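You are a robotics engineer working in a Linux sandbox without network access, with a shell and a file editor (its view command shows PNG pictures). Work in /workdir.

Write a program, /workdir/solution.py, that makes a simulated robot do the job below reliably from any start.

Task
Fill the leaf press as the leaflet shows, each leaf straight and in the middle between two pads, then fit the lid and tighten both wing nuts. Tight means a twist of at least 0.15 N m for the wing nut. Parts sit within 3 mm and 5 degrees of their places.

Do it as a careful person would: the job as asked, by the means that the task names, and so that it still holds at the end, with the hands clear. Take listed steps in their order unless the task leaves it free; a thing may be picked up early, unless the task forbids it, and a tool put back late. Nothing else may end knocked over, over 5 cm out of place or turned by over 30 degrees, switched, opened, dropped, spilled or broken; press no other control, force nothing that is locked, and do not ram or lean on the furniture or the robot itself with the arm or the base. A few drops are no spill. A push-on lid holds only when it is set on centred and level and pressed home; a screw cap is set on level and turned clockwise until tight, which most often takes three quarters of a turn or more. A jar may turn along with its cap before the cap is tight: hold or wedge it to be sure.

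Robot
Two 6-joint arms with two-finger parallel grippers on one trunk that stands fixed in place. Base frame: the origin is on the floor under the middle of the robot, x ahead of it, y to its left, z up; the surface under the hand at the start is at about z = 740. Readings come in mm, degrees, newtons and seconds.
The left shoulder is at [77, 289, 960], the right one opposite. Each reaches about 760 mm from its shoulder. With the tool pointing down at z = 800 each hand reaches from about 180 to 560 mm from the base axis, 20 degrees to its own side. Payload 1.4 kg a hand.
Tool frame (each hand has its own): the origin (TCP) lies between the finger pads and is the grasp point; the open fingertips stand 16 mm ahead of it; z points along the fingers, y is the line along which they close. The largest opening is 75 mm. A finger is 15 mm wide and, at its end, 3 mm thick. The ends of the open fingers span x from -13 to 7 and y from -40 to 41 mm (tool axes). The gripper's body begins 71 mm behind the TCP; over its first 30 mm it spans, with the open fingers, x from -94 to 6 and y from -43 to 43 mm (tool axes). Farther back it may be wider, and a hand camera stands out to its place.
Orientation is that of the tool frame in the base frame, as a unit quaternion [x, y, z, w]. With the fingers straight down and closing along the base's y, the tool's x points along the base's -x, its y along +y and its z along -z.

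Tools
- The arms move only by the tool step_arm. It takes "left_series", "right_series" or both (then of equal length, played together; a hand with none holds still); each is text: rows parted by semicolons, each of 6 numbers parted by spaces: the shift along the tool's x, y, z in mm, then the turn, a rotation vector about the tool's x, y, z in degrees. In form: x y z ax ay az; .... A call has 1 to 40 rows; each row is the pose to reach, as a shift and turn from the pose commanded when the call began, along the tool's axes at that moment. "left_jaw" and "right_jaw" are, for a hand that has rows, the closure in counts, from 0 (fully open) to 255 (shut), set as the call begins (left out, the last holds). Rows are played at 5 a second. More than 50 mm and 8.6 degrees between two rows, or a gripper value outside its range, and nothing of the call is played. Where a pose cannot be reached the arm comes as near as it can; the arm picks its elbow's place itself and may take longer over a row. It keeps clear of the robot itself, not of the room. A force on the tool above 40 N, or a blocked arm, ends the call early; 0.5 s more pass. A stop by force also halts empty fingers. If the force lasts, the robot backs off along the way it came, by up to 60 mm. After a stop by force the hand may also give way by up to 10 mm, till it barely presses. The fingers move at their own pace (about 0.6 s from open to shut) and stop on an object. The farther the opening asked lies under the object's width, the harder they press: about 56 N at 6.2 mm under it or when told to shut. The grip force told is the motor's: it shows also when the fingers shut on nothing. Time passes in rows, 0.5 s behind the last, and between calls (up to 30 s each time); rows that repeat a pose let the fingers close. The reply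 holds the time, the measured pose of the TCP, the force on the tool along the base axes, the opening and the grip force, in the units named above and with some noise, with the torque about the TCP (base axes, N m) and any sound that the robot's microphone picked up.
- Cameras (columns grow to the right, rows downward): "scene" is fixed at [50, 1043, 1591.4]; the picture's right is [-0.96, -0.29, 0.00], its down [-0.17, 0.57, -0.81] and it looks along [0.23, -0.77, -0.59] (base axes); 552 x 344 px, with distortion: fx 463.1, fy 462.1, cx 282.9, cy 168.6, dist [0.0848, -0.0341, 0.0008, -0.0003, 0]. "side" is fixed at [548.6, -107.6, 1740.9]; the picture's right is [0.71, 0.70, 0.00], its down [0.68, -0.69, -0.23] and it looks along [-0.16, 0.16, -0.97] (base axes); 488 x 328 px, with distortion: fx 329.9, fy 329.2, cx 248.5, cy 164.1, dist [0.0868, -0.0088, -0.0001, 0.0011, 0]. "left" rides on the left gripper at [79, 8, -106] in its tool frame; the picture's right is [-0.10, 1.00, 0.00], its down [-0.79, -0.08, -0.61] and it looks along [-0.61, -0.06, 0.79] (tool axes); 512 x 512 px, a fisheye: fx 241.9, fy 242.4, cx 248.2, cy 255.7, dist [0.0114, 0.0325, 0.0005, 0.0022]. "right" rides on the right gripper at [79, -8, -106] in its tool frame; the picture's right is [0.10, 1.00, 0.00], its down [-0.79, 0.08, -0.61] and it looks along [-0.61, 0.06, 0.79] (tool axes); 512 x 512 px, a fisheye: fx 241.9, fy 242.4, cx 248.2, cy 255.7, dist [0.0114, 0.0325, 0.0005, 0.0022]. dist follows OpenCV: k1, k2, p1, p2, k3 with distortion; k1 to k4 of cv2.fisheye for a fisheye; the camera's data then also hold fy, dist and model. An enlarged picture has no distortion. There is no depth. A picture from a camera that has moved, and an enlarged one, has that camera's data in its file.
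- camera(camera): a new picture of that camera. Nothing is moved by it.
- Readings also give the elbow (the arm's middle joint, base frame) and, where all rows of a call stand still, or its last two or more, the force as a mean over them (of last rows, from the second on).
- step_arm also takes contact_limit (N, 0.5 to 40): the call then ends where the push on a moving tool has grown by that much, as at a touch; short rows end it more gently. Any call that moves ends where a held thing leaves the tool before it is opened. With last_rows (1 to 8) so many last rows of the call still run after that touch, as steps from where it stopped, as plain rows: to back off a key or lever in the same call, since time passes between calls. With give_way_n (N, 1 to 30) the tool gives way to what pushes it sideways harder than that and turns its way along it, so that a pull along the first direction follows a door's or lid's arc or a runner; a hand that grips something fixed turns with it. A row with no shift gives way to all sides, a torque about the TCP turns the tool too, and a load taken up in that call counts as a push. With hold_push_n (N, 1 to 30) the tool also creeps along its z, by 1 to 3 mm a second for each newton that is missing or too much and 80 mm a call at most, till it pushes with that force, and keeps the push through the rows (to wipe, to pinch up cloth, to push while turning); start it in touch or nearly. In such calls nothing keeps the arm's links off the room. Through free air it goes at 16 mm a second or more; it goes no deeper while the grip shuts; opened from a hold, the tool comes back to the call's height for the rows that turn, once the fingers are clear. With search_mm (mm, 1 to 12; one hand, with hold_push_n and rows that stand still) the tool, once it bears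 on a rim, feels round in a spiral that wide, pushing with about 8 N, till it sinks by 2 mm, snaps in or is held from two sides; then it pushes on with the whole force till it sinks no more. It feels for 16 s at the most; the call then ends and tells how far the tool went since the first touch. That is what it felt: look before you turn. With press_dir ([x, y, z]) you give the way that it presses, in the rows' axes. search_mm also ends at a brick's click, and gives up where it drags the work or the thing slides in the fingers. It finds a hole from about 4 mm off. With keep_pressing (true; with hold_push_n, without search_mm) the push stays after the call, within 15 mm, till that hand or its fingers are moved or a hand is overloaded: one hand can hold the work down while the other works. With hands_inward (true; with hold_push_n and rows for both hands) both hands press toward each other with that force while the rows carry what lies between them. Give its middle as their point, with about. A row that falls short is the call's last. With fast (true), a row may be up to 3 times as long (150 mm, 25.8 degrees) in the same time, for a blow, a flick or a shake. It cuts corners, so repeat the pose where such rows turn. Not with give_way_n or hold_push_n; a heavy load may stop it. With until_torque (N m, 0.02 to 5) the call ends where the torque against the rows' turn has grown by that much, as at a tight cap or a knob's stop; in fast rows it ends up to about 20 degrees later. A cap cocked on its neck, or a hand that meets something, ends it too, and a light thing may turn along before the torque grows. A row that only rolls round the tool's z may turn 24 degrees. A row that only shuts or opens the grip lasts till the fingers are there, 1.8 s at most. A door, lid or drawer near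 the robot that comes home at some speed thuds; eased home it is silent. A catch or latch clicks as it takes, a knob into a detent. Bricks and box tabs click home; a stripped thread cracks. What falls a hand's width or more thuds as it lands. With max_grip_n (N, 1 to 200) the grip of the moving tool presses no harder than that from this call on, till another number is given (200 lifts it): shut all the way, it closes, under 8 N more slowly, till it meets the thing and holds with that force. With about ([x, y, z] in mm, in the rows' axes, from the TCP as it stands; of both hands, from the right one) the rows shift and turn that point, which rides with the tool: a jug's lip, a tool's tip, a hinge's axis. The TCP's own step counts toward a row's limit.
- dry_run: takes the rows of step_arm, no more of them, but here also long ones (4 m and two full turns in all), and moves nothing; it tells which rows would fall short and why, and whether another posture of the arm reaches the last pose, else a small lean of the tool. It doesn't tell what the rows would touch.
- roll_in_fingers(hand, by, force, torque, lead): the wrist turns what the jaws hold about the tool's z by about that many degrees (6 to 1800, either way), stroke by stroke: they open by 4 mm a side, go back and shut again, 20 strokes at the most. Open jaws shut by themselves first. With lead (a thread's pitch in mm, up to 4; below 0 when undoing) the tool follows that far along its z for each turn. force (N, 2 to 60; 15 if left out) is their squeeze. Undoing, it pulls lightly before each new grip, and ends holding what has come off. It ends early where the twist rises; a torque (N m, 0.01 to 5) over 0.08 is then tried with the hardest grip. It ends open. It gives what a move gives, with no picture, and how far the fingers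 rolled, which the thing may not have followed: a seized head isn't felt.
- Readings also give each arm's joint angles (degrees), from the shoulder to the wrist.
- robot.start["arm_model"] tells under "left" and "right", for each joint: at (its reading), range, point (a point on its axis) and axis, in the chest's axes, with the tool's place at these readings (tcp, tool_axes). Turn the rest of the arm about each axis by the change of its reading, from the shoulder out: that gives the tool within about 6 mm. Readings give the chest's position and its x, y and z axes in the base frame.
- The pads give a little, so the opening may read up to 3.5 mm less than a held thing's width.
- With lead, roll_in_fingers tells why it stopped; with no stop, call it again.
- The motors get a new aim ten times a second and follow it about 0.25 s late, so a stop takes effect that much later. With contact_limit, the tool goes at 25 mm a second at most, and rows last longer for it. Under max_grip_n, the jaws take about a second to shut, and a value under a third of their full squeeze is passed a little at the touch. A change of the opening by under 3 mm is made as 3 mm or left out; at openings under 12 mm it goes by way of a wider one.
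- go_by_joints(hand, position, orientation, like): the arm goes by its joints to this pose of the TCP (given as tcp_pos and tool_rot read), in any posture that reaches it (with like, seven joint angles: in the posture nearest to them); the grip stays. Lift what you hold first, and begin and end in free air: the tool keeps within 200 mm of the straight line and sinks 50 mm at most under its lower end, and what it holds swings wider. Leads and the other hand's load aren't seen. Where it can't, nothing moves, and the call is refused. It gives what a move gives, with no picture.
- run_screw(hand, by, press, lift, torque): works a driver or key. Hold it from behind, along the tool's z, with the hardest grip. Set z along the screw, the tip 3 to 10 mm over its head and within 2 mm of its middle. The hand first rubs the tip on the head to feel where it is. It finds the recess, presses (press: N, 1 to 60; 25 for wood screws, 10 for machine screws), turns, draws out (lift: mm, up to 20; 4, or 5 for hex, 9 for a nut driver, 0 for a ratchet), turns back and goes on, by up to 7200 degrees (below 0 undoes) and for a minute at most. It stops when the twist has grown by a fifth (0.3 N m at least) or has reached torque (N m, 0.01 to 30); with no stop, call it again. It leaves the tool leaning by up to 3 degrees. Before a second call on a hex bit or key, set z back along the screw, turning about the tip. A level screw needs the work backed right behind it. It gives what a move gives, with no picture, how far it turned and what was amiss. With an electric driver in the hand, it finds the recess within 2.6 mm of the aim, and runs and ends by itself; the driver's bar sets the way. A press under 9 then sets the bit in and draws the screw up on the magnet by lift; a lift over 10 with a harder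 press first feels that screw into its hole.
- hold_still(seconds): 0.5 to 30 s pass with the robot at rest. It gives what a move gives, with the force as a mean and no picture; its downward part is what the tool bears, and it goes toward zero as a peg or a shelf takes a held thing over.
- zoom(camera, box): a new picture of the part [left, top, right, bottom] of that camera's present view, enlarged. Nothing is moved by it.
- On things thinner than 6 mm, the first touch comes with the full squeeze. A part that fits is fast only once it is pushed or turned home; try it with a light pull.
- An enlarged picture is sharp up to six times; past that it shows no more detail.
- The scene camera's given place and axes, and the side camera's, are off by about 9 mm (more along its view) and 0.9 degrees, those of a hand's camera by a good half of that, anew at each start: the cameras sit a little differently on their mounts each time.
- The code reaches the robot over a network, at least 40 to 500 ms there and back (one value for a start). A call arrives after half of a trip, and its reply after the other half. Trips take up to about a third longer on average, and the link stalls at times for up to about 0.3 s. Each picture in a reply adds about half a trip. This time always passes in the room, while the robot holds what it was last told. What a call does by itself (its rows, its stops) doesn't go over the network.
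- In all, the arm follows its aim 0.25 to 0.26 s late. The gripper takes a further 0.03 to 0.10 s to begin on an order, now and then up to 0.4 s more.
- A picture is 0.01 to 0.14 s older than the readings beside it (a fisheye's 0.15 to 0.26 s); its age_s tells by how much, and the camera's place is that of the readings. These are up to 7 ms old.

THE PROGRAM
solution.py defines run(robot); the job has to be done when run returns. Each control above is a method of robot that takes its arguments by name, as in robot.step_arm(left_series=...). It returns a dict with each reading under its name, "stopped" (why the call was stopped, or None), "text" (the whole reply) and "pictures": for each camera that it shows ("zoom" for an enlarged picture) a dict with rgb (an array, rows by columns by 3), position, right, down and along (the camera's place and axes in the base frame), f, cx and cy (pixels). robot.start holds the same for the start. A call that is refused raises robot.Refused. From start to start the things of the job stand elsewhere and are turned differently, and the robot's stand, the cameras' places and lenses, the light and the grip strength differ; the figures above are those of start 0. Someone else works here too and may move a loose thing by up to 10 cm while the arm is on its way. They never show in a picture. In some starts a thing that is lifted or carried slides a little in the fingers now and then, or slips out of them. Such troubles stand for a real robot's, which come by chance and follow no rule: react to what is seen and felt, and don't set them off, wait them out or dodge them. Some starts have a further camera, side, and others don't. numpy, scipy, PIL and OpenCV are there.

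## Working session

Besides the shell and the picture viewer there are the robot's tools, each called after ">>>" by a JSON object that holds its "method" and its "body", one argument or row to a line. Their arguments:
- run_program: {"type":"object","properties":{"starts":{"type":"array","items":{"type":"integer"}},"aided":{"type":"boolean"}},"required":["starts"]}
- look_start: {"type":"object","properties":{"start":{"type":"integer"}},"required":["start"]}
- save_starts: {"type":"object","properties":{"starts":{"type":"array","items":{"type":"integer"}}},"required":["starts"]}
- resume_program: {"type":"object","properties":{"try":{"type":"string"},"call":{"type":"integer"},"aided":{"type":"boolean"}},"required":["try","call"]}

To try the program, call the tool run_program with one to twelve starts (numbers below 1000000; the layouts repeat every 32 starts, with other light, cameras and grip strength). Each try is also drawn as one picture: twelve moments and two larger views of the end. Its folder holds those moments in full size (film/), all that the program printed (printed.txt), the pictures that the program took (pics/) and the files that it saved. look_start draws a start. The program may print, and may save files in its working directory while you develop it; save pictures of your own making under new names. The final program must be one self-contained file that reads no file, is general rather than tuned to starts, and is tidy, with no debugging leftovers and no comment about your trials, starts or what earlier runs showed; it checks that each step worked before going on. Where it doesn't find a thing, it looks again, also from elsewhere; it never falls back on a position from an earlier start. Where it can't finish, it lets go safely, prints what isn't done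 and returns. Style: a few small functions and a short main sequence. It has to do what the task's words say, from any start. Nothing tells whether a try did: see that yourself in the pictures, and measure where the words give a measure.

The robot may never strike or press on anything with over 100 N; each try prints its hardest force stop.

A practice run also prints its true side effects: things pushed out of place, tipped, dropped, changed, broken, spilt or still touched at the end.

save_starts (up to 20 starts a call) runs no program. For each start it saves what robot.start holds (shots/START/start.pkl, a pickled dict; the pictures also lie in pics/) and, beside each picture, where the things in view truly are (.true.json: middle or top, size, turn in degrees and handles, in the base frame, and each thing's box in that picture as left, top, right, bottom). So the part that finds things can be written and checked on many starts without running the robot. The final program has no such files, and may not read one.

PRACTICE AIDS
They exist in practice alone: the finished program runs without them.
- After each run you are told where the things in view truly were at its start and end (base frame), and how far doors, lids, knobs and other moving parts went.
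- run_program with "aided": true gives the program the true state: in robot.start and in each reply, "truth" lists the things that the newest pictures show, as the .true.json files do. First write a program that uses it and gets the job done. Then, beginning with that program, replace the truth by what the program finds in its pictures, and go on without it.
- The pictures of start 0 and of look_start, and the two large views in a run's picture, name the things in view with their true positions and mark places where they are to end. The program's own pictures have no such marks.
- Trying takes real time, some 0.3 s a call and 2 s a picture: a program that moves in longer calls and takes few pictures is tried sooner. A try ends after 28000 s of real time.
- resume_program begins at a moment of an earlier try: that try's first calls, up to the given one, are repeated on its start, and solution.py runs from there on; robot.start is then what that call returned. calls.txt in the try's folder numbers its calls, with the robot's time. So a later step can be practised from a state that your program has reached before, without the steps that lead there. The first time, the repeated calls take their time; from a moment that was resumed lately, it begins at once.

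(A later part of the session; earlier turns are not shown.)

```bash
cd /workdir && cat src/e_cell.py
```

```text
# ---------------------------------------------------------------- the workplace

LOOKOUTS = [(390, 350), (570, 340), (390, 120), (570, 120), (390, -110), (570, -120), (400, -300)]
"""Places to look at; together their pictures cover what the hands can reach."""
CALIBRATION_VIEWS = [(0, 10), (-80, 0), (40, 25), (80, 0), (-40, 20), (0, 35)]
ROUGHLY = (20, 20, 12, 10, 8, 10)


class Cell:
    """Both arms and what is known of the table and the press."""

    def __init__(self, robot):
        self.arms = self.left, self.right = Arm(robot, "left"), Arm(robot, "right")
        self.calibration, self.chart = Calibration(self.arms), Chart()
        self.press, self.lid, self.layers, self.leaf_flip, self.nuts = None, None, [], 0, {}
        self.parked, self.steadying, self.misses, self.hint = set(), None, 0, None

    @property
    def filling(self):
        """How high the next layer will lie over the underside of the press."""
        return BOARD + sum(kind.thickness for kind in self.layers)

    @property
    def stack(self):
        """The height of the top layer that is as large as the press."""
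        return self.filling - (LEAF if self.layers and self.layers[-1].is_leaf else 0)

    def other(self, arm):
        return self.right if arm is self.left else self.left

    def park(self, arm):
        if arm not in self.parked:
            self.let_go(arm)
            arm.travel(hand_at(290, arm.sign * 400, 930, arm.sign * 15), OPEN)
            self.parked.add(arm)

    def use(self, arm):
        """Gives the table to one arm."""
        self.park(self.other(arm))
        self.let_go(arm)
        self.parked.discard(arm)
        return arm

    def let_go(self, arm):
        if arm is self.steadying:
            self.steadying = None
            arm.release()
            arm.slide(shift(z=35) @ arm.pose @ shift(z=-45))

    def working_arm(self):
        return self.right if self.left in self.parked else self.left

    def by_distance(self, point):
        return sorted(self.arms, key=lambda arm: arm.distance(point))

    def nearest_arm(self, point):
        return self.by_distance(point)[0]

    def lookouts(self, side):
        """Wide pictures from one place after another, beginning on the given side."""
        for x, y in sorted(LOOKOUTS, key=lambda place: round(abs(place[1] - 110 - 230 * side) / 100)):
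            arm = self.use(self.nearest_arm(np.array([x, y])))
            arm.face(np.array([x, y, TABLE]), 200)
            view = arm.look()
            if self.press is not None:
                self.chart.update(view, self.press)
            yield arm, view

    def survey(self):
        self.chart = Chart()
        for _ in self.lookouts(side=1):
            pass

    # ------------------------------------------------------------ finding parts

    def sight(self, arm, kind, guess, margin=16, known=False):
        """Looks closely at a flat part. Returns its pose, or None if it is not there.

        Unless the part is known to be there, its holes or its colour have to tell that it is the right one.
        """
        view = arm.look_closely(carry(guess, kind.shape.points), margin)
        if kind.is_leaf:
            ways = guess, guess @ shift(8) @ turn(z=180)
            fits = [best_fit(view, kind.shape, nearby(T, 5, 4), ROUGHLY) for T in ways]
            found = max(fits, key=lambda found: found.score - found.roughness)
            right = found.score > 0.75 and leaf_colour(view, kind.shape, found.pose) == kind.shape.material
        else:
            found = best_fit(view, kind.shape, nearby(guess, 8, 4, roll=15), ROUGHLY, reach=8)
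            right = found.score > 0.75 and (known or found.share("hole") > 0.3) and not self.is_other(kind, found.pose)
        if not right:
            return None
        return found.pose if tilt_of(found.pose) > 4.5 else flattened(found.pose)

    def locate(self, kind, hint=None):
        """Finds a loose part of this kind, where it was last or else anywhere; of several it takes the handiest."""
        for arm, guess, margin in self.candidates(kind, hint):
            pose = self.sight(arm, kind, guess, margin)
            if pose is not None:
                return shift(z=max(TABLE - lowest(pose, kind.corners * [1, 1, 0]), 0)) @ pose
        raise Trouble(f"no loose {kind.name} is to be seen")

    def candidates(self, kind, hint):
        """Places where such a part may lie, each with the arm whose camera is on it and a margin for the doubt."""
        for yaw in () if hint is None else (0, 70):
            arm = self.use(self.nearest_arm(hint[:3, 3]))
            arm.face(hint[:3, 3], 130, yaw)
            yield arm, hint, 30
            view = arm.look()
            guesses = [T for height in (REST - 4, 35, 52) for T in self.spot(view, kind, height)]
            yield from ((arm, T, 16) for T in sorted(guesses, key=lambda T: apart(T, hint)) if apart(T, hint) < 130)
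        for height, bleached in ((REST - 4, False), (35, False), (REST - 4, True)):
            for arm, view in self.lookouts(kind.side):
                for guess in sorted(self.spot(view, kind, height, bleached), key=lambda T: abs(T[0, 3] - 380)):
                    yield arm, guess, 16

    def spot(self, view, kind, height, bleached=False):
        guesses = spot_flat(view, kind, height, bleached)
        return [T for T in guesses if height > REST or kind.is_leaf or apart(T, self.press) > 30]

    def is_other(self, kind, pose):
        """Whether what looks like a loose pad or lid at this pose is in fact the press, or the lid instead of a pad."""
        off = to_six(inv(self.press) @ pose)
        stacked = norm(off[:2]) < 15 and off[2] < self.filling - 1.5 and tilt_of(pose) < 5
        return stacked or kind is BLOTTER and self.lid is not None and apart(pose, self.lid) < 25

    # ------------------------------------------------------------ the press

    def fit_stack(self, arm, margin=14, hidden=()):
        """A close picture of where the press is thought to be, and the fit of its outline."""
        shape = top_shape(self.stack)
        blockers = [*hidden, *(self.steadying.blockers() if self.steadying not in (None, arm) else [])]
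        view = arm.look_closely(carry(self.press, np.vstack([shape.points, *bolts(BOARD)])), margin, blockers)
        found = best_fit(view, shape, nearby(self.press, 9, 4), (15, 15, 8, 3, 3, 8), reach=8, enough=0.88)
        if not self.layers and found.score < 0.88:
            spots = [same_way(T, self.press) for T in spot_flat(view, LID, FEET, bleached=True)]
            guesses = [T for T in spots if apart(T, self.press) < 70] + [found.pose]
            found = roaming_fit(view, shape, guesses, (20, 20, 24, 10, 10, 10), reach=10, enough=0.88)
        if self.layers and (abs(found.pose[2, 3] - TABLE - FEET) > 12 or tilt_of(found.pose) > 6):
            found = Fit(self.press)
        return view, found

    def sight_press(self, arm, mark=None, margin=14, least=0.7):
        """Measures the press where it is thought to be. Returns the picture, or None if it is not there."""
        view, found = self.fit_stack(arm, margin)
        if found.score < least:
            return None
        top, bare = found.pose, [x for x in ENDS if x not in self.nuts]
        if self.layers:
            found = fit_bolts(view, top, self.stack, bare) if bare else Fit(top)
        if max(found.share("post"), found.share("tip")) < 0.5 or self.layers and found.share("tip") < 0.5:
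            if self.layers != LAYERS:
                return None
            self.press = flattened(top, FULL * UP, TABLE + FEET + FULL)
            return view
        if mark is None:
            mark = self.calibration.new_mark(flattened(found.pose, height=TABLE + FEET))
        self.press = self.calibration.add(arm, mark, found)
        view.camera = arm.pose @ arm.mount
        return view

    def find_press(self):
        """Searches the table for the press."""
        top = BLOTTER if top_shape(self.stack).material == "pad" else LID
        known = self.press
        for bleached in (False, True):
            for arm, view in self.lookouts(BASE.side):
                for guess in spot_flat(view, top, FEET + self.stack - top.thickness, bleached):
                    self.press = flattened(guess if known is None else same_way(guess, known), height=TABLE + FEET)
                    if self.sight_press(arm, margin=22) is not None:
                        return
                    self.press = known
        raise Trouble("the press is not to be seen")

    def walk_round(self, arm, least=0.7):
        """Measures the press from one side after another until that works. Returns the picture or None."""
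        for yaw in (0, -70, 70):
            self.use(arm).face(self.press[:3, 3] + self.stack * UP, 95, yaw)
            view = self.sight_press(arm, least=least)
            if view is not None:
                return view
        return None

    def check_press(self, arm):
        """Measures the press afresh; searches for it if it has been moved."""
        if self.walk_round(arm) is None:
            self.find_press()
            if self.walk_round(arm) is None:
                raise Trouble("the press cannot be measured")

    # ------------------------------------------------------------ calibration

    def align_camera(self, arm):
        """Finds out how the hand's camera really sits, from where it sees the fingers."""
        fits = []
        for x, y in ((400, 130), (420, 20), (400, 260), (480, 130)):
            self.use(arm).face(np.array([x, arm.sign * y, TABLE]), 150)
            fits.append(arm.find_fingers())
            if len(fits) > 1 and max(found.score for found in fits) > 0.93:
                break
        arm.mount = inv(max(fits, key=lambda found: found.score).pose) @ arm.mount

    def calibrate(self, views):
        """Learns both arms' errors from seeing the press in several postures."""
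        mark = self.calibration.new_mark(flattened(self.press, height=TABLE + FEET))
        for arm in sorted(self.arms, key=lambda arm: arm in self.parked):
            missed = 0
            for yaw, tilt in CALIBRATION_VIEWS[:views]:
                self.use(arm).face(self.press[:3, 3], 115, yaw, tilt)
                if self.sight_press(arm, mark, margin=28 if self.calibration.knows(arm) else 55) is None:
                    self.find_press()
                    mark, missed = len(self.calibration.marks) - 1, missed + 1
            if missed > views / 2:
                raise Trouble(f"the {arm.side} hand's camera does not make out the press")


def clears(hand, heights, width=OPEN):
    """Whether the hand's body stays off everything on the table."""
    points = carry(hand, hull(width))
    return (points[:, 2] > heights[cells_of(points)]).all()


def spares_bolts(hand, press, width):
    """Whether the fingers stay off both bolts."""
    x, y, z = carry(inv(press) @ hand, finger_backs(width)).T
    return ((np.hypot(abs(x) - BOLT_X, y) > 14) | (z > BOLT_TOP + 4)).all()
```

```bash
cd /workdir && cat src/f_layers.py
```

```text
# ---------------------------------------------------------------- carrying flat parts

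LOW_CRUISE = 28
"""How far a part is lifted to clear the rests and the nuts."""
LEAF_PLAY = 2.2
"""How far off the middle a leaf may lie before it is taken up again."""


def grasps(kind, exact):
    """Ways to hold a flat part by its long edges, in its own frame; exact ones show all of it to the camera."""
    places = (0, -10, 10) if exact else (0, -10, 10, -45, 45, -62, 62, -70, 70)
    if kind.is_leaf:
        places = [STATIONS[np.argmax(BLADES[kind.shape.material])]]
    tilts = (0, 10, 20, -10, -20) if exact else (0, 10, 20, 30, 38, 45, 48, -10, -20)
    for along, tilt in sorted(product(places, tilts), key=lambda way: 2 * abs(way[0]) + abs(way[1])):
        for flip in (0, 180):
            yield tips_at(along, 0, -kind.depth, flip, tilt)


def opening(kind):
    return kind.width + (12 if kind.is_leaf else 16)


def off_the_floor(cell, kind, pose, grasp):
    """The grasp, raised as far as the fingertips need. A leaf that lies flat on something needs them to touch it."""
    floor = lowest(pose, kind.corners * [1, 1, 0])
    if kind is BASE:
        floor -= FEET
    elif floor > TABLE + REST / 2 and not covered(cell.press, HALF_LENGTH, HALF_WIDTH)[cells_of(pose[:3, 3])]:
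        floor -= REST
    depth = floor + (-1.5 if kind.is_leaf else 0.7) - lowest(pose @ grasp, fingertips(opening(kind)))
    return shift(z=max(depth, 0)) @ grasp


def plan_move(cell, kind, pose, goals, into_press=False):
    """An arm, a grasp and the first of the goals to which they can bring the part, or None."""
    here = cell.chart.heights(None if kind is BASE or apart(pose, cell.press) < 30 else cell.press)
    there = cell.chart.heights() if into_press else here
    lift = shift(z=BOLT_TOP + 2 - cell.filling if into_press else LOW_CRUISE - 10)
    holds = [off_the_floor(cell, kind, pose, grasp) for grasp in grasps(kind, into_press)]
    holds = [grasp for grasp in holds if spares_bolts(pose @ grasp, cell.press, opening(kind))]
    arms, spare = cell.by_distance(pose[:3, 3]), 7 * (1 + cell.misses % 4)
    for group in ([arm] for arm in arms) if into_press else [arms]:
        ways = [(arm, grasp) for grasp, arm in product(holds, group)
                if clears(pose @ grasp, here) and arm.can_grasp(pose @ grasp, spare)]
        for goal, (arm, grasp) in product(goals, ways):
            if clears(goal @ grasp, there) and arm.reaches(goal @ grasp) and arm.can_grasp(lift @ goal @ grasp, 12):
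                return arm, grasp, goal
    return None


def pick(cell, arm, kind, pose, grasp):
    """Takes hold of a part that was seen at this pose. Returns its pose in the hand, or None if it lies elsewhere."""
    cell.use(arm).travel(arm.over(pose @ grasp, 50), opening(kind))
    if kind is BASE:
        seen = None if cell.sight_press(arm) is None else cell.press
    else:
        seen = cell.sight(arm, kind, pose, known=True)
    if seen is None or apart(seen, pose) > 25 or abs(wrap(yaw_of(seen) - yaw_of(pose))) > 12:
        return None
    hand = seen @ off_the_floor(cell, kind, seen, grasp)
    if not arm.reaches(hand, shift(z=6) @ hand, room=0.6):
        cell.misses += 1
        return None
    cell.misses = 0
    arm.settle(hand, within=1.2, tries=2)
    blocked = arm.pose[2, 3] - hand[2, 3]
    if blocked > 3:
        arm.settle(shift(z=blocked - 1.5) @ hand, tries=1)
    held = inv(arm.pose) @ seen
    arm.take(kind.squeeze, carry(held, kind.shape.points))
    if not kind.width - 7 < arm.width < kind.width + 3:
        raise Trouble(f"the {kind.name} is not between the fingers")
    return held


def set_down(arm, hand, width, lift=LOW_CRUISE):
    """Carries what the hand holds low over the table to this pose of the hand, and lets go."""
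    arm.travel(arm.over(hand, 14), height=hand[2, 3] + lift)
    arm.slide(hand, step=5)
    arm.release(width)
    arm.rise(45)


def raking_path(kind, pose, pull, hand, along, behind):
    """The hands that set the fingertips behind a part's long edge, draw it along and leave it, and where it then is."""
    side, way = -np.sign(pose[:2, 1] @ pull), norm(pull)
    edge = level(*carry(pose, [along, side * kind.width / 2, kind.thickness]), yaw_of(pose) + side * 90)
    room = edge[2, 3] - min(lowest(pose, kind.corners), TABLE)
    depth = min(8, max(room - 1, 3)) if behind > 0 else 6
    path = (behind, 5), (behind, -depth), (min(behind, 0) - way, -depth), (min(behind, 0) - way + 6, 12)
    hands = [edge @ shift(x + 4, 0, z) @ hand for x, z in path]
    return hands, edge @ shift(-0.4 * way if along else -way) @ inv(edge) @ pose


def raking_ways(cell, kind, pose):
    """Arm, opening and path details that bring a part out from the beam, or else nearer, the lid by its nearer end."""
    for behind, arm in product((14, 9, 4, -12), cell.by_distance(pose[:3, 3])):
        if pose[0, 3] < BEAM_FRONT + 115:
            for lean, yaw in product((25, 35), (90, -90)):
                yield arm, 0, (np.array([45, 0]), turn(y=-lean) @ tips_at(0, 0, 0, yaw), 0, behind)
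            continue
        along = min((-55, 55), key=lambda x: arm.distance(carry(pose, [x, 0, 0]))) if kind is LID else 0
        way = 40 if along else np.clip(arm.distance(pose[:3, 3]) - 460, 40, 95)
        pull = -way * turn(z=arm.bearing(pose[:3, 3]))[:2, 0]
        for tilt in (30, 38, 44, 48):
            yield arm, 20 if along else OPEN, (pull, tips_at(0, 0, 0, 0, tilt), along, behind)


def rake(cell, kind, pose):
    """Draws a part into reach with the fingertips. Returns about where it then is."""
    heights = cell.chart.heights(cell.press)
    for arm, width, details in raking_ways(cell, kind, pose):
        path = raking_path(kind, pose, *details)[0]
        if clears(path[1], heights, width) and arm.reaches(*path, path[0] @ shift(z=-45), width=width):
            cell.use(arm).release(width)
            arm.travel(path[0] @ shift(z=-45))
            seen = cell.sight(arm, kind, pose, known=True)
            if seen is None or apart(seen, pose) > 20:
                return pose
            path, then = raking_path(kind, seen, *details)
            if arm.reaches(*path, room=0.6, width=width):
                for hand in path:
                    arm.slide(hand, step=6)
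                return then
    raise Trouble(f"the {kind.name} lies out of reach")


def spare_places(cell, kind, pose):
    """Bare places on the table for a loose part, the handiest first."""
    places = cell.chart.places(HALF_LENGTH, HALF_WIDTH, range(0, 180, 30), cell.press)
    reach = np.min([norm(places[:, :2] - arm.pivots[0, :2], axis=1) for arm in cell.arms], axis=0)
    cramped = np.maximum(110 - norm(places[:, :2] - cell.press[:2, 3], axis=1), 0)
    cost = (2 * np.maximum(abs(reach - 380) - 50, 0) + 0.2 * norm(places[:, :2] - pose[:2, 3], axis=1)
            + 2 * cramped - 3 * np.minimum(places[:, 3], 35))
    return [level(x, y, TABLE, yaw + flip) for x, y, yaw, _ in places[np.argsort(cost)[:40]] for flip in (0, 180)]


def move_aside(cell, kind, pose):
    """Brings a part to where it is in nobody's way and easy to take. Returns about where it then is."""
    plan = None if kind.is_leaf else plan_move(cell, kind, pose, spare_places(cell, kind, pose))
    if plan is None:
        return rake(cell, kind, pose)
    arm, grasp, goal = plan
    held = pick(cell, arm, kind, pose, grasp)
    if held is None:
        return pose
    arm.rise(LOW_CRUISE + 10)
    set_down(arm, goal @ inv(arm.measure_load(kind.shape, held)), OPEN, lift=75)
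    return goal


def free_the_leaves(cell):
    """Moves the lid aside if it lies on a leaf or too close to one."""
    lid = None
    for _ in range(4):
        lid = cell.lid = cell.locate(LID, lid)
        arm = cell.use(cell.nearest_arm(lid[:3, 3]))
        arm.face(lid[:3, 3], 130)
        rgb, valid = from_above(arm.look(), REST + LEAF)
        leaves = np.any([colour_mask(colour, rgb) for colour in BLADES], axis=0) & valid
        leaves = cv2.morphologyEx(leaves.astype(np.uint8), cv2.MORPH_OPEN, disc(5)) > 0
        if not (leaves & covered(flattened(lid), HALF_LENGTH + 16, HALF_WIDTH + 16)).any():
            return
        lid = move_aside(cell, LID, lid)
    raise Trouble("the lid cannot be moved off the leaves")


# ---------------------------------------------------------------- filling the press

def places_in_press(cell, kind):
    """Both ways round in which a layer can lie; leaves point the same way if they can."""
    return [cell.press @ turn(z=flip) @ shift(z=cell.filling) for flip in (cell.leaf_flip, 180 - cell.leaf_flip)]


def askance(cell, arm, hand):
    """This pose of the hand, shifted along the press so that the camera does not look straight down a bolt."""
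    camera = (inv(cell.press) @ hand @ arm.mount)[0, 3]
    inner, outer = min(abs(camera), BOLT_X - 30), max(abs(camera), BOLT_X + 30)
    views = [cell.press @ shift(np.sign(camera) * x - camera) @ inv(cell.press) @ hand
             for x in ((inner, outer) if abs(camera) < BOLT_X else (outer, inner))]
    return next((T for T in views if arm.reaches(T, shift(z=8) @ T)), hand)


def aim_at_press(cell, arm, hand):
    """Measures the press with the empty hand nearly where it will hold the part. Returns whether it was there."""
    before, view = cell.press, askance(cell, arm, hand)
    cell.use(arm).travel(shift(z=8) @ view, OPEN)
    arm.settle(view, tries=1)
    if cell.sight_press(arm) is None:
        cell.hint = cell.press @ shift(z=cell.filling)
        cell.find_press()
        return False
    return apart(cell.press, before) < 12


def hides_press(cell, pose):
    return (covered(cell.press, HALF_LENGTH, HALF_WIDTH) & covered(flattened(pose), HALF_LENGTH, HALF_WIDTH)).any()


def fetch(cell, kind):
    """Finds a part and lifts it. Returns the arm, the part's pose in the hand and which way round it will lie."""
    for _ in range(9):
        pose = cell.hint = cell.locate(kind, cell.hint)
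        plan = plan_move(cell, kind, pose, places_in_press(cell, kind), into_press=True)
        if plan is None or not kind.is_leaf and hides_press(cell, pose):
            cell.hint = rake_or_move(cell, kind, pose)
            continue
        arm, grasp, goal = plan
        flip = abs(round(wrap(yaw_of(goal) - yaw_of(cell.press))))
        if kind.is_leaf:
            cell.leaf_flip = flip
        elif not aim_at_press(cell, arm, shift(z=BOLT_TOP + 4 - cell.filling) @ goal @ grasp):
            continue
        held = pick(cell, arm, kind, pose, grasp)
        if held is not None:
            arm.rise(LOW_CRUISE)
            return arm, arm.measure_load(kind.shape, held), flip
    raise Trouble(f"the {kind.name} cannot be picked up")


def rake_or_move(cell, kind, pose):
    arm = cell.nearest_arm(pose[:3, 3])
    crosswise = abs(wrap(yaw_of(pose) - arm.bearing(pose[:3, 3]), 180)) > 50
    if kind is BLOTTER and crosswise and arm.distance(pose[:3, 3]) > 490:
        return rake(cell, kind, pose)
    return move_aside(cell, kind, pose)


def side_views(cell, arm, held, flip):
    """Hands that hold the part beside the press, so that the camera sees both bolts. They lean only if they must."""
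    back = -np.sign((inv(held) @ arm.mount)[0, 3])
    above = cell.press @ turn(z=flip) @ shift(z=BOLT_TOP + 12)
    sides = sorted((-1, 1), key=lambda side: abs(arm.distance(carry(above, [0, 80 * side, 0])) - 380))
    views = (above @ shift(back * x, side * y, lean / 2) @ turn(x=side * lean) @ inv(held)
             for lean, (x, y), side in product((0, 12, 24), ((30, 82), (0, 72)), sides))
    return [T for T in views if arm.reaches(T)]


def look_past_load(cell, arm, held, flip):
    """Measures the press with a part in the hand, unless there is no room beside it."""
    for attempt in range(4):
        views = side_views(cell, arm, held, flip)
        if not views:
            return
        view = views[attempt % len(views)]
        cell.use(arm).travel(view, height=view[2, 3] + 12)
        if cell.sight_press(arm) is not None:
            return
        cell.find_press()
    raise Trouble("the press cannot be measured")


def side_view_error(cell, arm, held, flip):
    """Checks that the press is still where the empty hand saw it, and tells how far off the look past the load is."""
    exact = cell.press
    look_past_load(cell, arm, held, flip)
    error = inv(cell.press) @ exact
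    return error if norm(error[:2, 3]) < 4.5 and abs(yaw_of(error)) < 2 else np.eye(4)


def low_over(kind, held, place, floor):
    """The hand that holds a part just over its place, with the fingertips off the layer beneath."""
    hand = place @ inv(held)
    return shift(z=3.5 + max(floor - lowest(hand, fingertips(kind.width)), 0)) @ hand


def thread_on(cell, arm, kind, held, flip):
    """Lowers a pad or the lid over both bolts, trying a little to each side if it stays on their tips."""
    error = side_view_error(cell, arm, held, flip)
    for x, y in ((0, 0), (0, 0), (0, 1.8), (0, -1.8), (1.8, 0), (-1.8, 0)):
        press = cell.press @ error @ turn(z=flip)
        tips = press @ shift(x, y, BOLT_TOP)
        arm.slide(tips @ shift(z=12) @ inv(held), step=20)
        held = arm.measure_load(kind.shape, held)
        arm.settle(tips @ shift(z=4) @ inv(held), within=0.6)
        arm.slide(tips @ shift(z=-7) @ inv(held), step=2)
        now = arm.measure_load(kind.shape, held)
        if carry(inv(tips) @ arm.pose @ now, [[-BOLT_X, 0, 0], [BOLT_X, 0, 0]])[:, 2].max() < -3.2:
            arm.slide(low_over(kind, now, press @ shift(z=cell.filling), press[2, 3] + cell.stack), step=4)
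            return
        arm.rise(30)
        held = arm.measure_load(kind.shape, now)
        look_past_load(cell, arm, held, flip)
    raise Trouble(f"the {kind.name} does not go over the bolts")


def lay_leaf(cell, arm, kind, held, flip):
    """Brings a leaf down over the middle of the top pad, which shows all round it."""
    def place():
        return cell.press @ turn(z=flip) @ shift(z=cell.filling)

    def low():
        return low_over(kind, held, place(), place()[2, 3])

    def high():
        return place() @ shift(z=BOLT_TOP + 12 - cell.filling) @ inv(held)

    for _ in range(2):
        cell.use(arm).travel(askance(cell, arm, high()), height=high()[2, 3] + 12)
        view = cell.sight_press(arm)
        if view is not None:
            break
        look_past_load(cell, arm, held, flip)
    held = arm.measure_load(kind.shape, held, view=view)
    arm.slide(high(), step=20)
    arm.slide(shift(z=6) @ low(), step=8)
    for attempt in range(9):
        view = cell.sight_press(arm)
        held = arm.measure_load(kind.shape, held, view=view)
        off = to_six(inv(place()) @ arm.pose @ held)
        if view is not None and attempt and norm(off[:2]) < 0.45 + 0.12 * attempt and abs(off[5]) < 1.2:
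            return
        arm.settle(low(), within=0.45, tries=3)
    raise Trouble(f"the {kind.name} cannot be brought over the middle of the press")


def view_with(cell, kind):
    """A picture of the press if it looks as it would with one more layer, or else None."""
    arm, before, least = cell.working_arm(), cell.press, 0.7 if kind.is_leaf else 0.8
    cell.layers.append(kind)
    try:
        view = cell.sight_press(arm, least=least) or cell.walk_round(arm, least)
    finally:
        cell.layers.pop()
    if abs(wrap(yaw_of(cell.press) - yaw_of(before))) > 8:
        cell.press, view = before, None
    return view


def lies_right(cell, kind):
    """Whether the layer that comes next is seen to lie in its place."""
    view = view_with(cell, kind)
    if view is None:
        return False
    place = places_in_press(cell, kind)[0]
    if kind is BLOTTER:
        return not lies_open(view, cell.layers[-1] if cell.layers else BASE, place)
    spread, play = ((8, 8, 0.4, 0.5, 0.5, 8), LEAF_PLAY) if kind.is_leaf else ((8, 8, 4, 2, 2, 8), 6.0)
    found = best_fit(view, kind.shape, nearby(place, 5, 4), spread)
    off = to_six(inv(place) @ found.pose)
    return found.score > 0.7 and norm(off[:2]) < play and -4 < off[2] < 7 and norm(off[3:]) < 4


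def add_layer(cell, kind):
    """Puts the next layer into the press until it lies right, as one that has slipped out over it may do already."""
    for _ in range(5):
        if cell.hint is not None and apart(cell.hint, cell.press) < 40 and lies_right(cell, kind):
            return cell.layers.append(kind)
        arm, held, flip = fetch(cell, kind)
        (lay_leaf if kind.is_leaf else thread_on)(cell, arm, kind, held, flip)
        cell.hint = places_in_press(cell, kind)[0]
        arm.let_fall(arm.width + 13, 55)
    raise Trouble(f"the {kind.name} does not lie right")


# ---------------------------------------------------------------- when a step fails

def persist(step, cell, *details, tries=5):
    """Repeats a step, from empty hands, until it works."""
    cell.hint = None
    for _ in range(tries - 1):
        try:
            return step(cell, *details)
        except Trouble as trouble:
            print(f"Trying again, because {trouble}.")
            empty_hands(cell)
    return step(cell, *details)


def put_back(cell, arm):
    """Returns a part to where it was taken from, unless it has slipped out, and notes about where it then is."""
    def beneath(hand):
        return level(*carry(hand, middle)[:2], TABLE + REST, yaw_of(hand))

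    middle, source = arm.holding[0].mean(0), arm.source
    cell.hint = beneath(arm.pose)
    if source is not None:
        arm.play([arm.aim] * 8)
        if arm.width > 2:
            set_down(cell.use(arm), shift(z=1) @ source, min(arm.width + 16, OPEN), lift=90)
            cell.hint = beneath(source)
    arm.holding = []


def empty_hands(cell):
    """Puts back whatever the hands hold and lifts them clear."""
    for arm in cell.arms:
        for _ in range(3):
            if arm.holding:
                with suppress(Trouble):
                    put_back(cell, arm)
        if arm not in cell.parked:
            with suppress(Trouble):
                cell.let_go(arm)
                arm.release(min(arm.width + 16, OPEN))
                arm.rise(50)
```

```bash
cd /workdir && cat src/g_nuts.py src/z_main.py
```

```text
# ---------------------------------------------------------------- where the press stands

HUB_GRIP = 2.5
"""How far above a nut's underside the fingertips hold its hub."""
NUT_IN_HAND = (3, 1, 4, 1, 4, 3)
AROUND_WINGS = 54.0
SEATING_TRIES = [(0, 0), (-2.2, 0), (2.2, 0), (-1.1, 1.9), (-1.1, -1.9), (1.1, 1.9), (1.1, -1.9), (0, 0)]
PITCH, TIGHT = 1.0, 0.25
SNUG_TURNS = 5.0
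"""How far the first nut is run down before the second follows, so that the lid stays level."""


def own_end(press, arm):
    """Where along the press the bolt on this arm's side stands."""
    return np.sign(press[1, 0]) * arm.sign * BOLT_X


def can_turn(arm, press, end, room=SCANT):
    """Whether this arm can give a nut on that bolt more than half a turn."""
    tip = carry(press, [end, 0, BOLT_TOP])
    return arm.reaches(*[tips_at(*tip + 24 * UP, arm.bearing(tip) + yaw) for yaw in (100, 45, 0, -45, -90)], room=room)


def steadying_hand(press, arm, heights, least_room=SCANT):
    """How this arm can hold its own end of the press, base and all, leaning away from the other end, or None."""
    end = press @ turn(z=90 + 90 * np.sign(press[1, 0]) * arm.sign)
    for room, tilt in product((AMPLE, least_room), (48, 45, 42)):
        hand = end @ tips_at(9 - HALF_LENGTH, 0, 1, 0, tilt)
        if clears(hand, heights) and arm.reaches(hand, shift(z=70) @ hand, room=room):
            return hand
    return None


def suits(cell, press, room=AMPLE):
    """Whether both arms reach the press, and each can turn the nut on its side while the other holds on."""
    full = cell.layers == LAYERS
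    heights = cell.chart.heights() if full else np.full(AREA.shape[:2], TABLE)
    if abs(press[1, 0]) < 0.6 or not (full or all(arm.distance(press[:3, 3]) < 490 for arm in cell.arms)):
        return False
    return all(can_turn(arm, press, own_end(press, arm), room) and steadying_hand(press, arm, heights, room) is not None
               for arm in cell.arms)


def press_places(cell):
    """Bare places for the press, the best first. It is best across the table and between the arms."""
    places = cell.chart.places(HALF_LENGTH, HALF_WIDTH, range(0, 180, 10))
    ends = BOLT_X * np.c_[np.cos(np.radians(places[:, 2])), np.sin(np.radians(places[:, 2]))]
    bolts, middles = ([norm(places[:, :2] + share * arm.sign * ends - arm.pivots[0, :2], axis=1) for arm in cell.arms]
                      for share in (1, 0))
    common = 0.05 * norm(places[:, :2] - cell.press[:2, 3], axis=1) - 2.5 * np.minimum(places[:, 3], 45)
    common += np.maximum(np.max(middles, axis=0) - 440, 0) + np.maximum(270 - places[:, 0], 0)
    across = np.maximum(abs(np.array(bolts) - 350) - 70, 0).sum(0) + np.maximum(abs(places[:, 2] - 90) - 15, 0)
    best = [level(x, y, TABLE + FEET, yaw) for x, y, yaw, _ in places[np.argsort(common + across)[:40]]]
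    best = [T for T in best if suits(cell, T)][:8]
    if cell.layers != LAYERS:
        best += [level(x, y, TABLE + FEET, yaw) for x, y, yaw, _ in places[np.argsort(common)[:8]]]
    return best


def place_press(cell):
    """Moves the press, if need be, to where both arms can work on it."""
    if suits(cell, cell.press, SCANT if cell.layers else AMPLE):
        return
    cell.survey()
    cell.check_press(cell.nearest_arm(cell.press[:3, 3]))
    plan = plan_move(cell, BASE, cell.press, [T @ turn(z=flip) for T in press_places(cell) for flip in (0, 180)])
    if plan is None:
        raise Trouble("there is no room for the press within reach of both hands")
    arm, grasp, goal = plan
    held = pick(cell, arm, BASE, cell.press, grasp)
    if held is None:
        raise Trouble("the press has been moved")
    set_down(arm, shift(z=0.5) @ goal @ inv(held), OPEN)
    cell.press = goal
    cell.check_press(arm)
    if apart(cell.press, goal) > 10:
        raise Trouble("the press is not where it was put")


# ---------------------------------------------------------------- loose nuts

def sight_nut(cell, arm, place, margin=25):
    """Looks closely at a loose nut that may be at this place. Returns its pose or None."""
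    hiding = [cylinder(end, 22, FULL, BOLT_TOP + 22) for end in cell.nuts]
    if place[2] < TABLE + FULL / 2:
        hiding.append(box(HALF_LENGTH + 2, HALF_WIDTH + 2, 0, FULL))
    view = arm.look_closely(place + box(20, 20, 0, 20), margin, [carry(cell.press, piece) for piece in hiding])
    found = fit_nut(view, place)
    on_bolt = min(apart(found.pose, cell.press @ shift(end)) for end in ENDS) < 5
    return found.pose if found.score > 0.75 and not on_bolt else None


def middle_of(nut):
    """The place under a nut on what bears it, which is the table or the lid."""
    x, y, z = carry(nut, [0, 0, 10])
    return np.array([x, y, TABLE if z < TABLE + 35 else TABLE + FEET + FULL])


def nut_candidates(cell, hint):
    """Places on the table and the lid where a loose nut may lie, each with an arm that sees it and a margin."""
    if hint is not None:
        arm = cell.use(cell.nearest_arm(hint))
        arm.face(hint, 110)
        yield arm, hint, 35
    for side in (0, 1):
        for arm, view in cell.lookouts(side):
            for place in spot_nuts(view, cell.press):
                yield arm, place, 25
        arm = cell.nearest_arm(cell.press[:3, 3])
        cell.check_press(arm)
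        for x in (-40, 0, 40):
            yield arm, carry(cell.press, [x, 0, FULL]), 35


def locate_nut(cell, hint):
    for arm, place, margin in nut_candidates(cell, hint):
        nut = sight_nut(cell, arm, place, margin)
        if nut is not None:
            return nut
    raise Trouble("no loose wing nut is to be seen")


def is_upright(nut):
    return tilt_of(nut) < 20


def nut_hand(nut, heading, tilt):
    """The hand that takes a loose nut, with the lowest corner of its fingertips beside the nut's middle."""
    x, y, _ = carry(nut, [0, 0, 13])
    z = lowest(nut, NUT.points) + (HUB_GRIP if is_upright(nut) else 0.6)
    ahead = 5.75 * np.cos(np.radians(tilt)) * np.clip(tilt / 30, -1, 1)
    return level(x, y, z, heading) @ tips_at(ahead, 0, 0, 0, tilt)


def can_take(arm, hand, heights):
    return clears(hand, heights) and arm.can_grasp(hand)


def hub_grasps(nut, arms, heights):
    """Those of these arms, each with a heading, that can take a standing nut from straight above."""
    ways = product(arms, (yaw_of(nut), yaw_of(nut) + 180)) if is_upright(nut) else ()
    return [(arm, heading) for arm, heading in ways if can_take(arm, nut_hand(nut, heading, 0), heights)]


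def uprighting_grasps(nut):
    """Heading and tilt of a hand that holds a lying nut by its wing tips, and the tilt that stands it up."""
    top = np.degrees(np.arctan2(nut[1, 2], nut[0, 2]))
    return [] if is_upright(nut) else [(top + 180, 47, -40), (top + 180, 47, -37), (top, -30, 56), (top, -30, 53)]


def plain_grasps(nut):
    """The same for a hand that only carries a nut."""
    return [(yaw_of(nut) + skew + quarter, tilt, tilt)
            for skew in (0, -22, 22, 45) for tilt in (0, 20, 35, 47) for quarter in (0, 180, 90, 270)]


def nut_plans(cell, nut, turners):
    """Ways to take a nut, the best first: arm, heading, tilt and the hand that puts it down again, if it has to.

    A nut is put down where one of the arms that are to turn it is nearer to taking it by its hub.
    """
    heights = cell.chart.heights(cell.press)
    for arm, heading in hub_grasps(nut, turners, heights):
        yield arm, heading, 0, None
    places = cell.chart.places(15, 15, [0], cell.press)
    reach = np.min([abs(norm(places[:, :2] - arm.pivots[0, :2], axis=1) - 380) for arm in turners], axis=0)
    cost = np.maximum(reach, 50) + 0.15 * norm(places[:, :2] - nut[:2, 3], axis=1) - 3 * np.minimum(places[:, 3], 40)
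    places = places[np.argsort(cost)][:400, :2]
    places = places[np.sort(np.unique(places // 40, axis=0, return_index=True)[1])]
    for (heading, tilt, put_tilt), arm in product(uprighting_grasps(nut) + plain_grasps(nut), cell.arms):
        hand = nut_hand(nut, heading, tilt)
        if not can_take(arm, hand, heights):
            continue
        for place, yaw in product(places, (0, -40, 40, -75, 75, -100, 100)):
            put = hand_at(*place, TABLE, arm.bearing(place) + yaw, put_tilt)
            put = shift(z=TABLE - 1.5 - lowest(put @ inv(hand) @ nut, NUT.points)) @ put
            then = put @ inv(hand) @ nut
            if tilt != put_tilt:
                then = level(*then[:2, 3], TABLE, yaw_of(then))
            if can_take(arm, put, heights) and is_handy(cell, then, turners, heights):
                yield arm, heading, tilt, put
                break


def is_handy(cell, nut, turners, heights):
    if is_upright(nut):
        return bool(hub_grasps(nut, turners, heights))
    return any(can_take(arm, nut_hand(nut, heading, tilt), heights)
               for (heading, tilt, _), arm in product(uprighting_grasps(nut)[:1], cell.arms))


def grip_nut(cell, arm, nut, heading, tilt, width):
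    """Takes a nut that was seen at this pose. Returns its pose in the hand, or None if it has been moved."""
    cell.use(arm).travel(arm.over(nut_hand(nut, heading, tilt), 40), width)
    seen = sight_nut(cell, arm, middle_of(nut))
    if seen is None or is_upright(seen) != is_upright(nut):
        return None
    turned = wrap(yaw_of(seen) - yaw_of(nut), 180 if is_upright(nut) else 360)
    if norm(middle_of(seen) - middle_of(nut)) > 18 or abs(turned) > 10:
        return None
    arm.settle(nut_hand(seen, heading + turned, tilt), within=0.8, tries=3)
    held = inv(arm.pose) @ seen
    arm.take(30, carry(held, NUT.points))
    arm.rise(30)
    if arm.width < 4:
        raise Trouble("the wing nut is not between the fingers")
    return held


def fetch_nut(cell, turners):
    """Takes a nut upright by its hub with one of these arms. Returns that arm and the nut's pose in its hand.

    Each way of taking it gets two chances before the next best one is tried.
    """
    hint = None
    for _ in range(9):
        nut = locate_nut(cell, hint)
        plans, hint = list(islice(nut_plans(cell, nut, turners), cell.misses // 2 + 1)), middle_of(nut)
        if not plans:
            raise Trouble("a wing nut lies where it cannot be taken")
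        arm, heading, tilt, put = plans[-1]
        cell.misses += 1
        held = grip_nut(cell, arm, nut, heading, tilt, 32 if put is None else AROUND_WINGS)
        if held is None:
            continue
        cell.misses = 0
        if put is None:
            return arm, arm.measure_load(NUT, held, spread=NUT_IN_HAND)
        arm.travel(arm.over(put, 12))
        arm.settle(put, tries=1)
        arm.release(arm.width + 16)
        arm.rise(40)
        hint = middle_of(put @ held)
    raise Trouble("no wing nut can be taken by its hub")


# ---------------------------------------------------------------- nuts on the bolts

def turn_about(arm, point, degrees, sink=0.0, step=7.0, **options):
    """Turns the hand about the upright line through a point. Returns why it stopped, or None."""
    start, q, postures = arm.pose, arm.q, []
    for share in np.linspace(0, 1, int(abs(degrees) / step) + 2)[1:]:
        q = arm.posture(shift(*point) @ level(0, 0, -sink * share, degrees * share) @ shift(*-point) @ start, q, 0.3)
        postures.append(q)
    arm.aim = arm.q
    return arm.play(postures + postures[-1:], **options)


def sight_upright_nut(arm, place, yaw=0.0):
    """The pose of a nut that should be on its bolt near this place."""
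    found = fit_nut(arm.look_closely(place + box(20, 20, 0, 20), margin=16), place, yaw)
    if found.score < 0.7 or tilt_of(found.pose) > 7 or norm(found.pose[:2, 3] - place[:2]) > 20:
        raise Trouble("a wing nut is not on its bolt")
    return flattened(found.pose, 6 * UP)


def aim_at_bolt(cell, arm, held, end):
    """Measures a bolt and the nut in the hand side by side. Returns the hand that joins them and the nut's pose."""
    def hand(point):
        return level(*point, arm.bearing(point) + 92 + yaw_of(DOWN @ held)) @ inv(held)

    for attempt in range(4):
        before, beside = cell.press, hand(carry(cell.press, [end, 0, BOLT_TOP + 16])) @ shift(-20)
        cell.use(arm).travel(shift(z=8) @ beside, height=CRUISE + 20)
        arm.settle(beside, tries=1)
        if cell.sight_press(arm) is None:
            cell.find_press()
        elif apart(cell.press, before) < 10:
            break
        if attempt == 3 or not can_turn(arm, cell.press, end):
            raise Trouble("the press has been moved")
    tip = carry(cell.press, [end, 0, BOLT_TOP])
    view = arm.look_closely(np.r_[carry(arm.pose @ held, NUT.points), [tip]], margin=11)
    held = arm.measure_load(NUT, held, spread=NUT_IN_HAND, view=view)
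    return hand(fit_tip(view, tip)), held


def seat_nut(arm, hand, held, side):
    """Sets the nut into the start of the thread, for which the hand should be about at this pose. Tells if it went in.

    A first touch with the nut's rim tells how high the tip is, and so how far along its line of sight the camera
    misjudged the nut. On the thread the nut sits lower than that.
    """
    on_rim = arm.land(hand @ shift(0, 5.5 * side, -7))
    sight = held[:3, 3] - arm.mount[:3, 3]
    hand = hand @ shift(*sight / sight[2] * (hand[2, 3] - on_rim))
    return any(arm.land(hand @ shift(x, y, -3.5)) < on_rim - 1 for x, y in SEATING_TRIES)


def start_nut(cell, arm, held, end):
    """Sets the nut in the hand on a bolt, gives it a first half turn and lets go."""
    for side in (1, -1):
        hand, held = aim_at_bolt(cell, arm, held, end)
        if seat_nut(arm, hand, held, side):
            break
    turn_about(arm, (arm.pose @ held)[:3, 3], -184, sink=2.5)
    arm.release(AROUND_WINGS)
    arm.rise(32)


def nut_place(cell, end):
    """Where the nut on this bolt should be after the turns that it has made."""
    return carry(cell.press, [end, 0, max(BOLT_TOP - 2 - PITCH * cell.nuts[end], FULL - 3)])


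def check_nut(cell, arm, end):
    """Makes sure that a nut stands on this bolt. A doubt is settled from other sides."""
    for yaw in (-80, 0, 70):
        cell.use(arm).face(carry(cell.press, [0.6 * end, 0, FULL]), 75, yaw)
        if cell.sight_press(arm) is None:
            cell.check_press(arm)
        place = nut_place(cell, end)
        with suppress(Trouble):
            if norm(sight_upright_nut(arm, place)[:3, 3] - place) < 9:
                return
    del cell.nuts[end]
    raise Trouble("a wing nut did not stay on its bolt")


def add_nuts(cell):
    """Fetches one nut after the other and starts each on a bare bolt."""
    while len(cell.nuts) < len(ENDS):
        place_press(cell)
        ways = [(arm, end) for end, arm in product(ENDS, cell.arms)
                if end not in cell.nuts and can_turn(arm, cell.press, end)]
        arm, held = fetch_nut(cell, [arm for arm, _ in ways])
        end = max((end for turner, end in ways if turner is arm), key=lambda end: end * own_end(cell.press, arm))
        try:
            start_nut(cell, arm, held, end)
        except Trouble as trouble:
            print(f"Looking for the wing nut, because {trouble}.")
            empty_hands(cell)
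        cell.nuts[end] = 0.0
        check_nut(cell, arm, end)


def steady(cell, arm):
    """Holds the press by this arm's end. If the other hand holds it, that lets go only then."""
    if cell.steadying is not cell.other(arm):
        cell.use(arm)
    for _ in range(3):
        hand = steadying_hand(cell.press, arm, cell.chart.heights())
        if hand is None:
            break
        grasp = inv(cell.press) @ hand
        arm.travel(shift(z=70) @ hand, OPEN, height=CRUISE + 35)
        far_part = shift(-np.sign(grasp[0, 3]) * 30)
        found = cell.fit_stack(arm, hidden=[carry(cell.press @ far_part, box(60, 45, FULL, FULL + 1))])[1]
        if found.score < 0.5 or apart(found.pose, cell.press) > 20:
            cell.check_press(arm)
            continue
        hand = flattened(found.pose, np.array([grasp[0, 3], 0, FULL])) @ grasp
        arm.slide(shift(z=6) @ hand)
        arm.settle(hand, within=1.0, tries=2)
        arm.grip(20)
        if abs(arm.width - 55) < 4:
            cell.let_go(cell.other(arm))
            cell.steadying, cell.parked = arm, set()
            return
        arm.release()
        arm.rise(70)
    raise Trouble("the press cannot be held")


def stroke_start(arm, nut):
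    """The hand that takes a nut on its bolt with as much clockwise travel as it can, and that travel."""
    bearing = arm.bearing(nut[:3, 3])
    start = min(wrap(yaw_of(nut) - bearing - 28, 180) + 28, 104)
    return tips_at(*nut[:3, 3] + (HUB_GRIP + 0.8) * UP, bearing + start), start + 94


def stroke(cell, arm, end, nut):
    """Grips the nut's hub and turns it by up to half a turn. Returns about where it then is, or None if it is tight."""
    bearing = arm.bearing(nut[:3, 3])
    swing = wrap(yaw_of(stroke_start(arm, nut)[0] @ DOWN) - bearing) - wrap(yaw_of(arm.pose @ DOWN) - bearing)
    turn_about(arm, nut[:3, 3], swing, step=16, fast=True)
    nut = sight_upright_nut(arm, nut[:3, 3], yaw_of(nut))
    hand, travel = stroke_start(arm, nut)
    arm.settle(hand, within=2.0, tries=2)
    arm.grip(45)
    if abs(arm.width - 2 * HUB_RADIUS) > 4:
        raise Trouble("the fingers are not on the wing nut's hub")
    held, stops = inv(arm.pose) @ nut, 0
    while travel > 15 and stops < 2:
        before = yaw_of(arm.pose)
        stopped = turn_about(arm, nut[:3, 3], -travel, PITCH * travel / 360, until_torque=TIGHT)
        turned = (before - yaw_of(arm.pose) + 30) % 360 - 30
        cell.nuts[end] += turned / 360
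        if stopped and "torque" not in stopped:
            raise Trouble(f"the {arm.side} hand was stopped as it turned a nut: {stopped}")
        travel, stops = travel - turned if stopped else 0, (stops if turned < 25 else 0) + bool(stopped)
    nut = flattened(arm.pose @ held)
    arm.release(AROUND_WINGS)
    return None if stops == 2 else nut


def screw_down(cell, arm, end, turns):
    """Turns the nut at one end until it has made so many turns or is tight, while the other hand holds the press."""
    steady(cell, cell.other(arm))
    place = nut_place(cell, end)
    arm.travel(tips_at(*place + 32 * UP, arm.bearing(place)), AROUND_WINGS, height=CRUISE + 20)
    nut = sight_upright_nut(arm, place)
    for _ in range(28):
        nut = stroke(cell, arm, end, nut)
        if nut is None or cell.nuts[end] > turns:
            return arm.rise(40)
    raise Trouble("a wing nut does not get tight")


def tighten(cell, end, turns=np.inf):
    """Screws a nut down. If that fails because it has come off, the next try begins by putting it on again."""
    add_nuts(cell)
    place_press(cell)
    arm = next(arm for arm in cell.arms if own_end(cell.press, arm) == end)
    try:
        screw_down(cell, arm, end, turns)
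    except Trouble:
        empty_hands(cell)
        check_nut(cell, arm, end)
        raise


def fill_and_close(cell):
    for arm in cell.arms:
        persist(Cell.align_camera, cell, arm)
    persist(Cell.find_press, cell, tries=2)
    persist(Cell.calibrate, cell, 4)
    persist(Cell.survey, cell)
    persist(place_press, cell)
    persist(Cell.calibrate, cell, 6)
    persist(free_the_leaves, cell)
    for kind in LAYERS:
        persist(add_layer, cell, kind, tries=8)
    persist(add_nuts, cell, tries=8)
    first, second = cell.nuts
    persist(tighten, cell, first, SNUG_TURNS)
    persist(tighten, cell, second)
    persist(tighten, cell, first)


def run(robot):
    cell = Cell(robot)
    try:
        fill_and_close(cell)
    except Trouble as trouble:
        print(f"Not done, because {trouble}.")
        empty_hands(cell)
    for arm in sorted(cell.arms, key=lambda arm: arm is cell.steadying):
        with suppress(Trouble):
            cell.park(arm)
```

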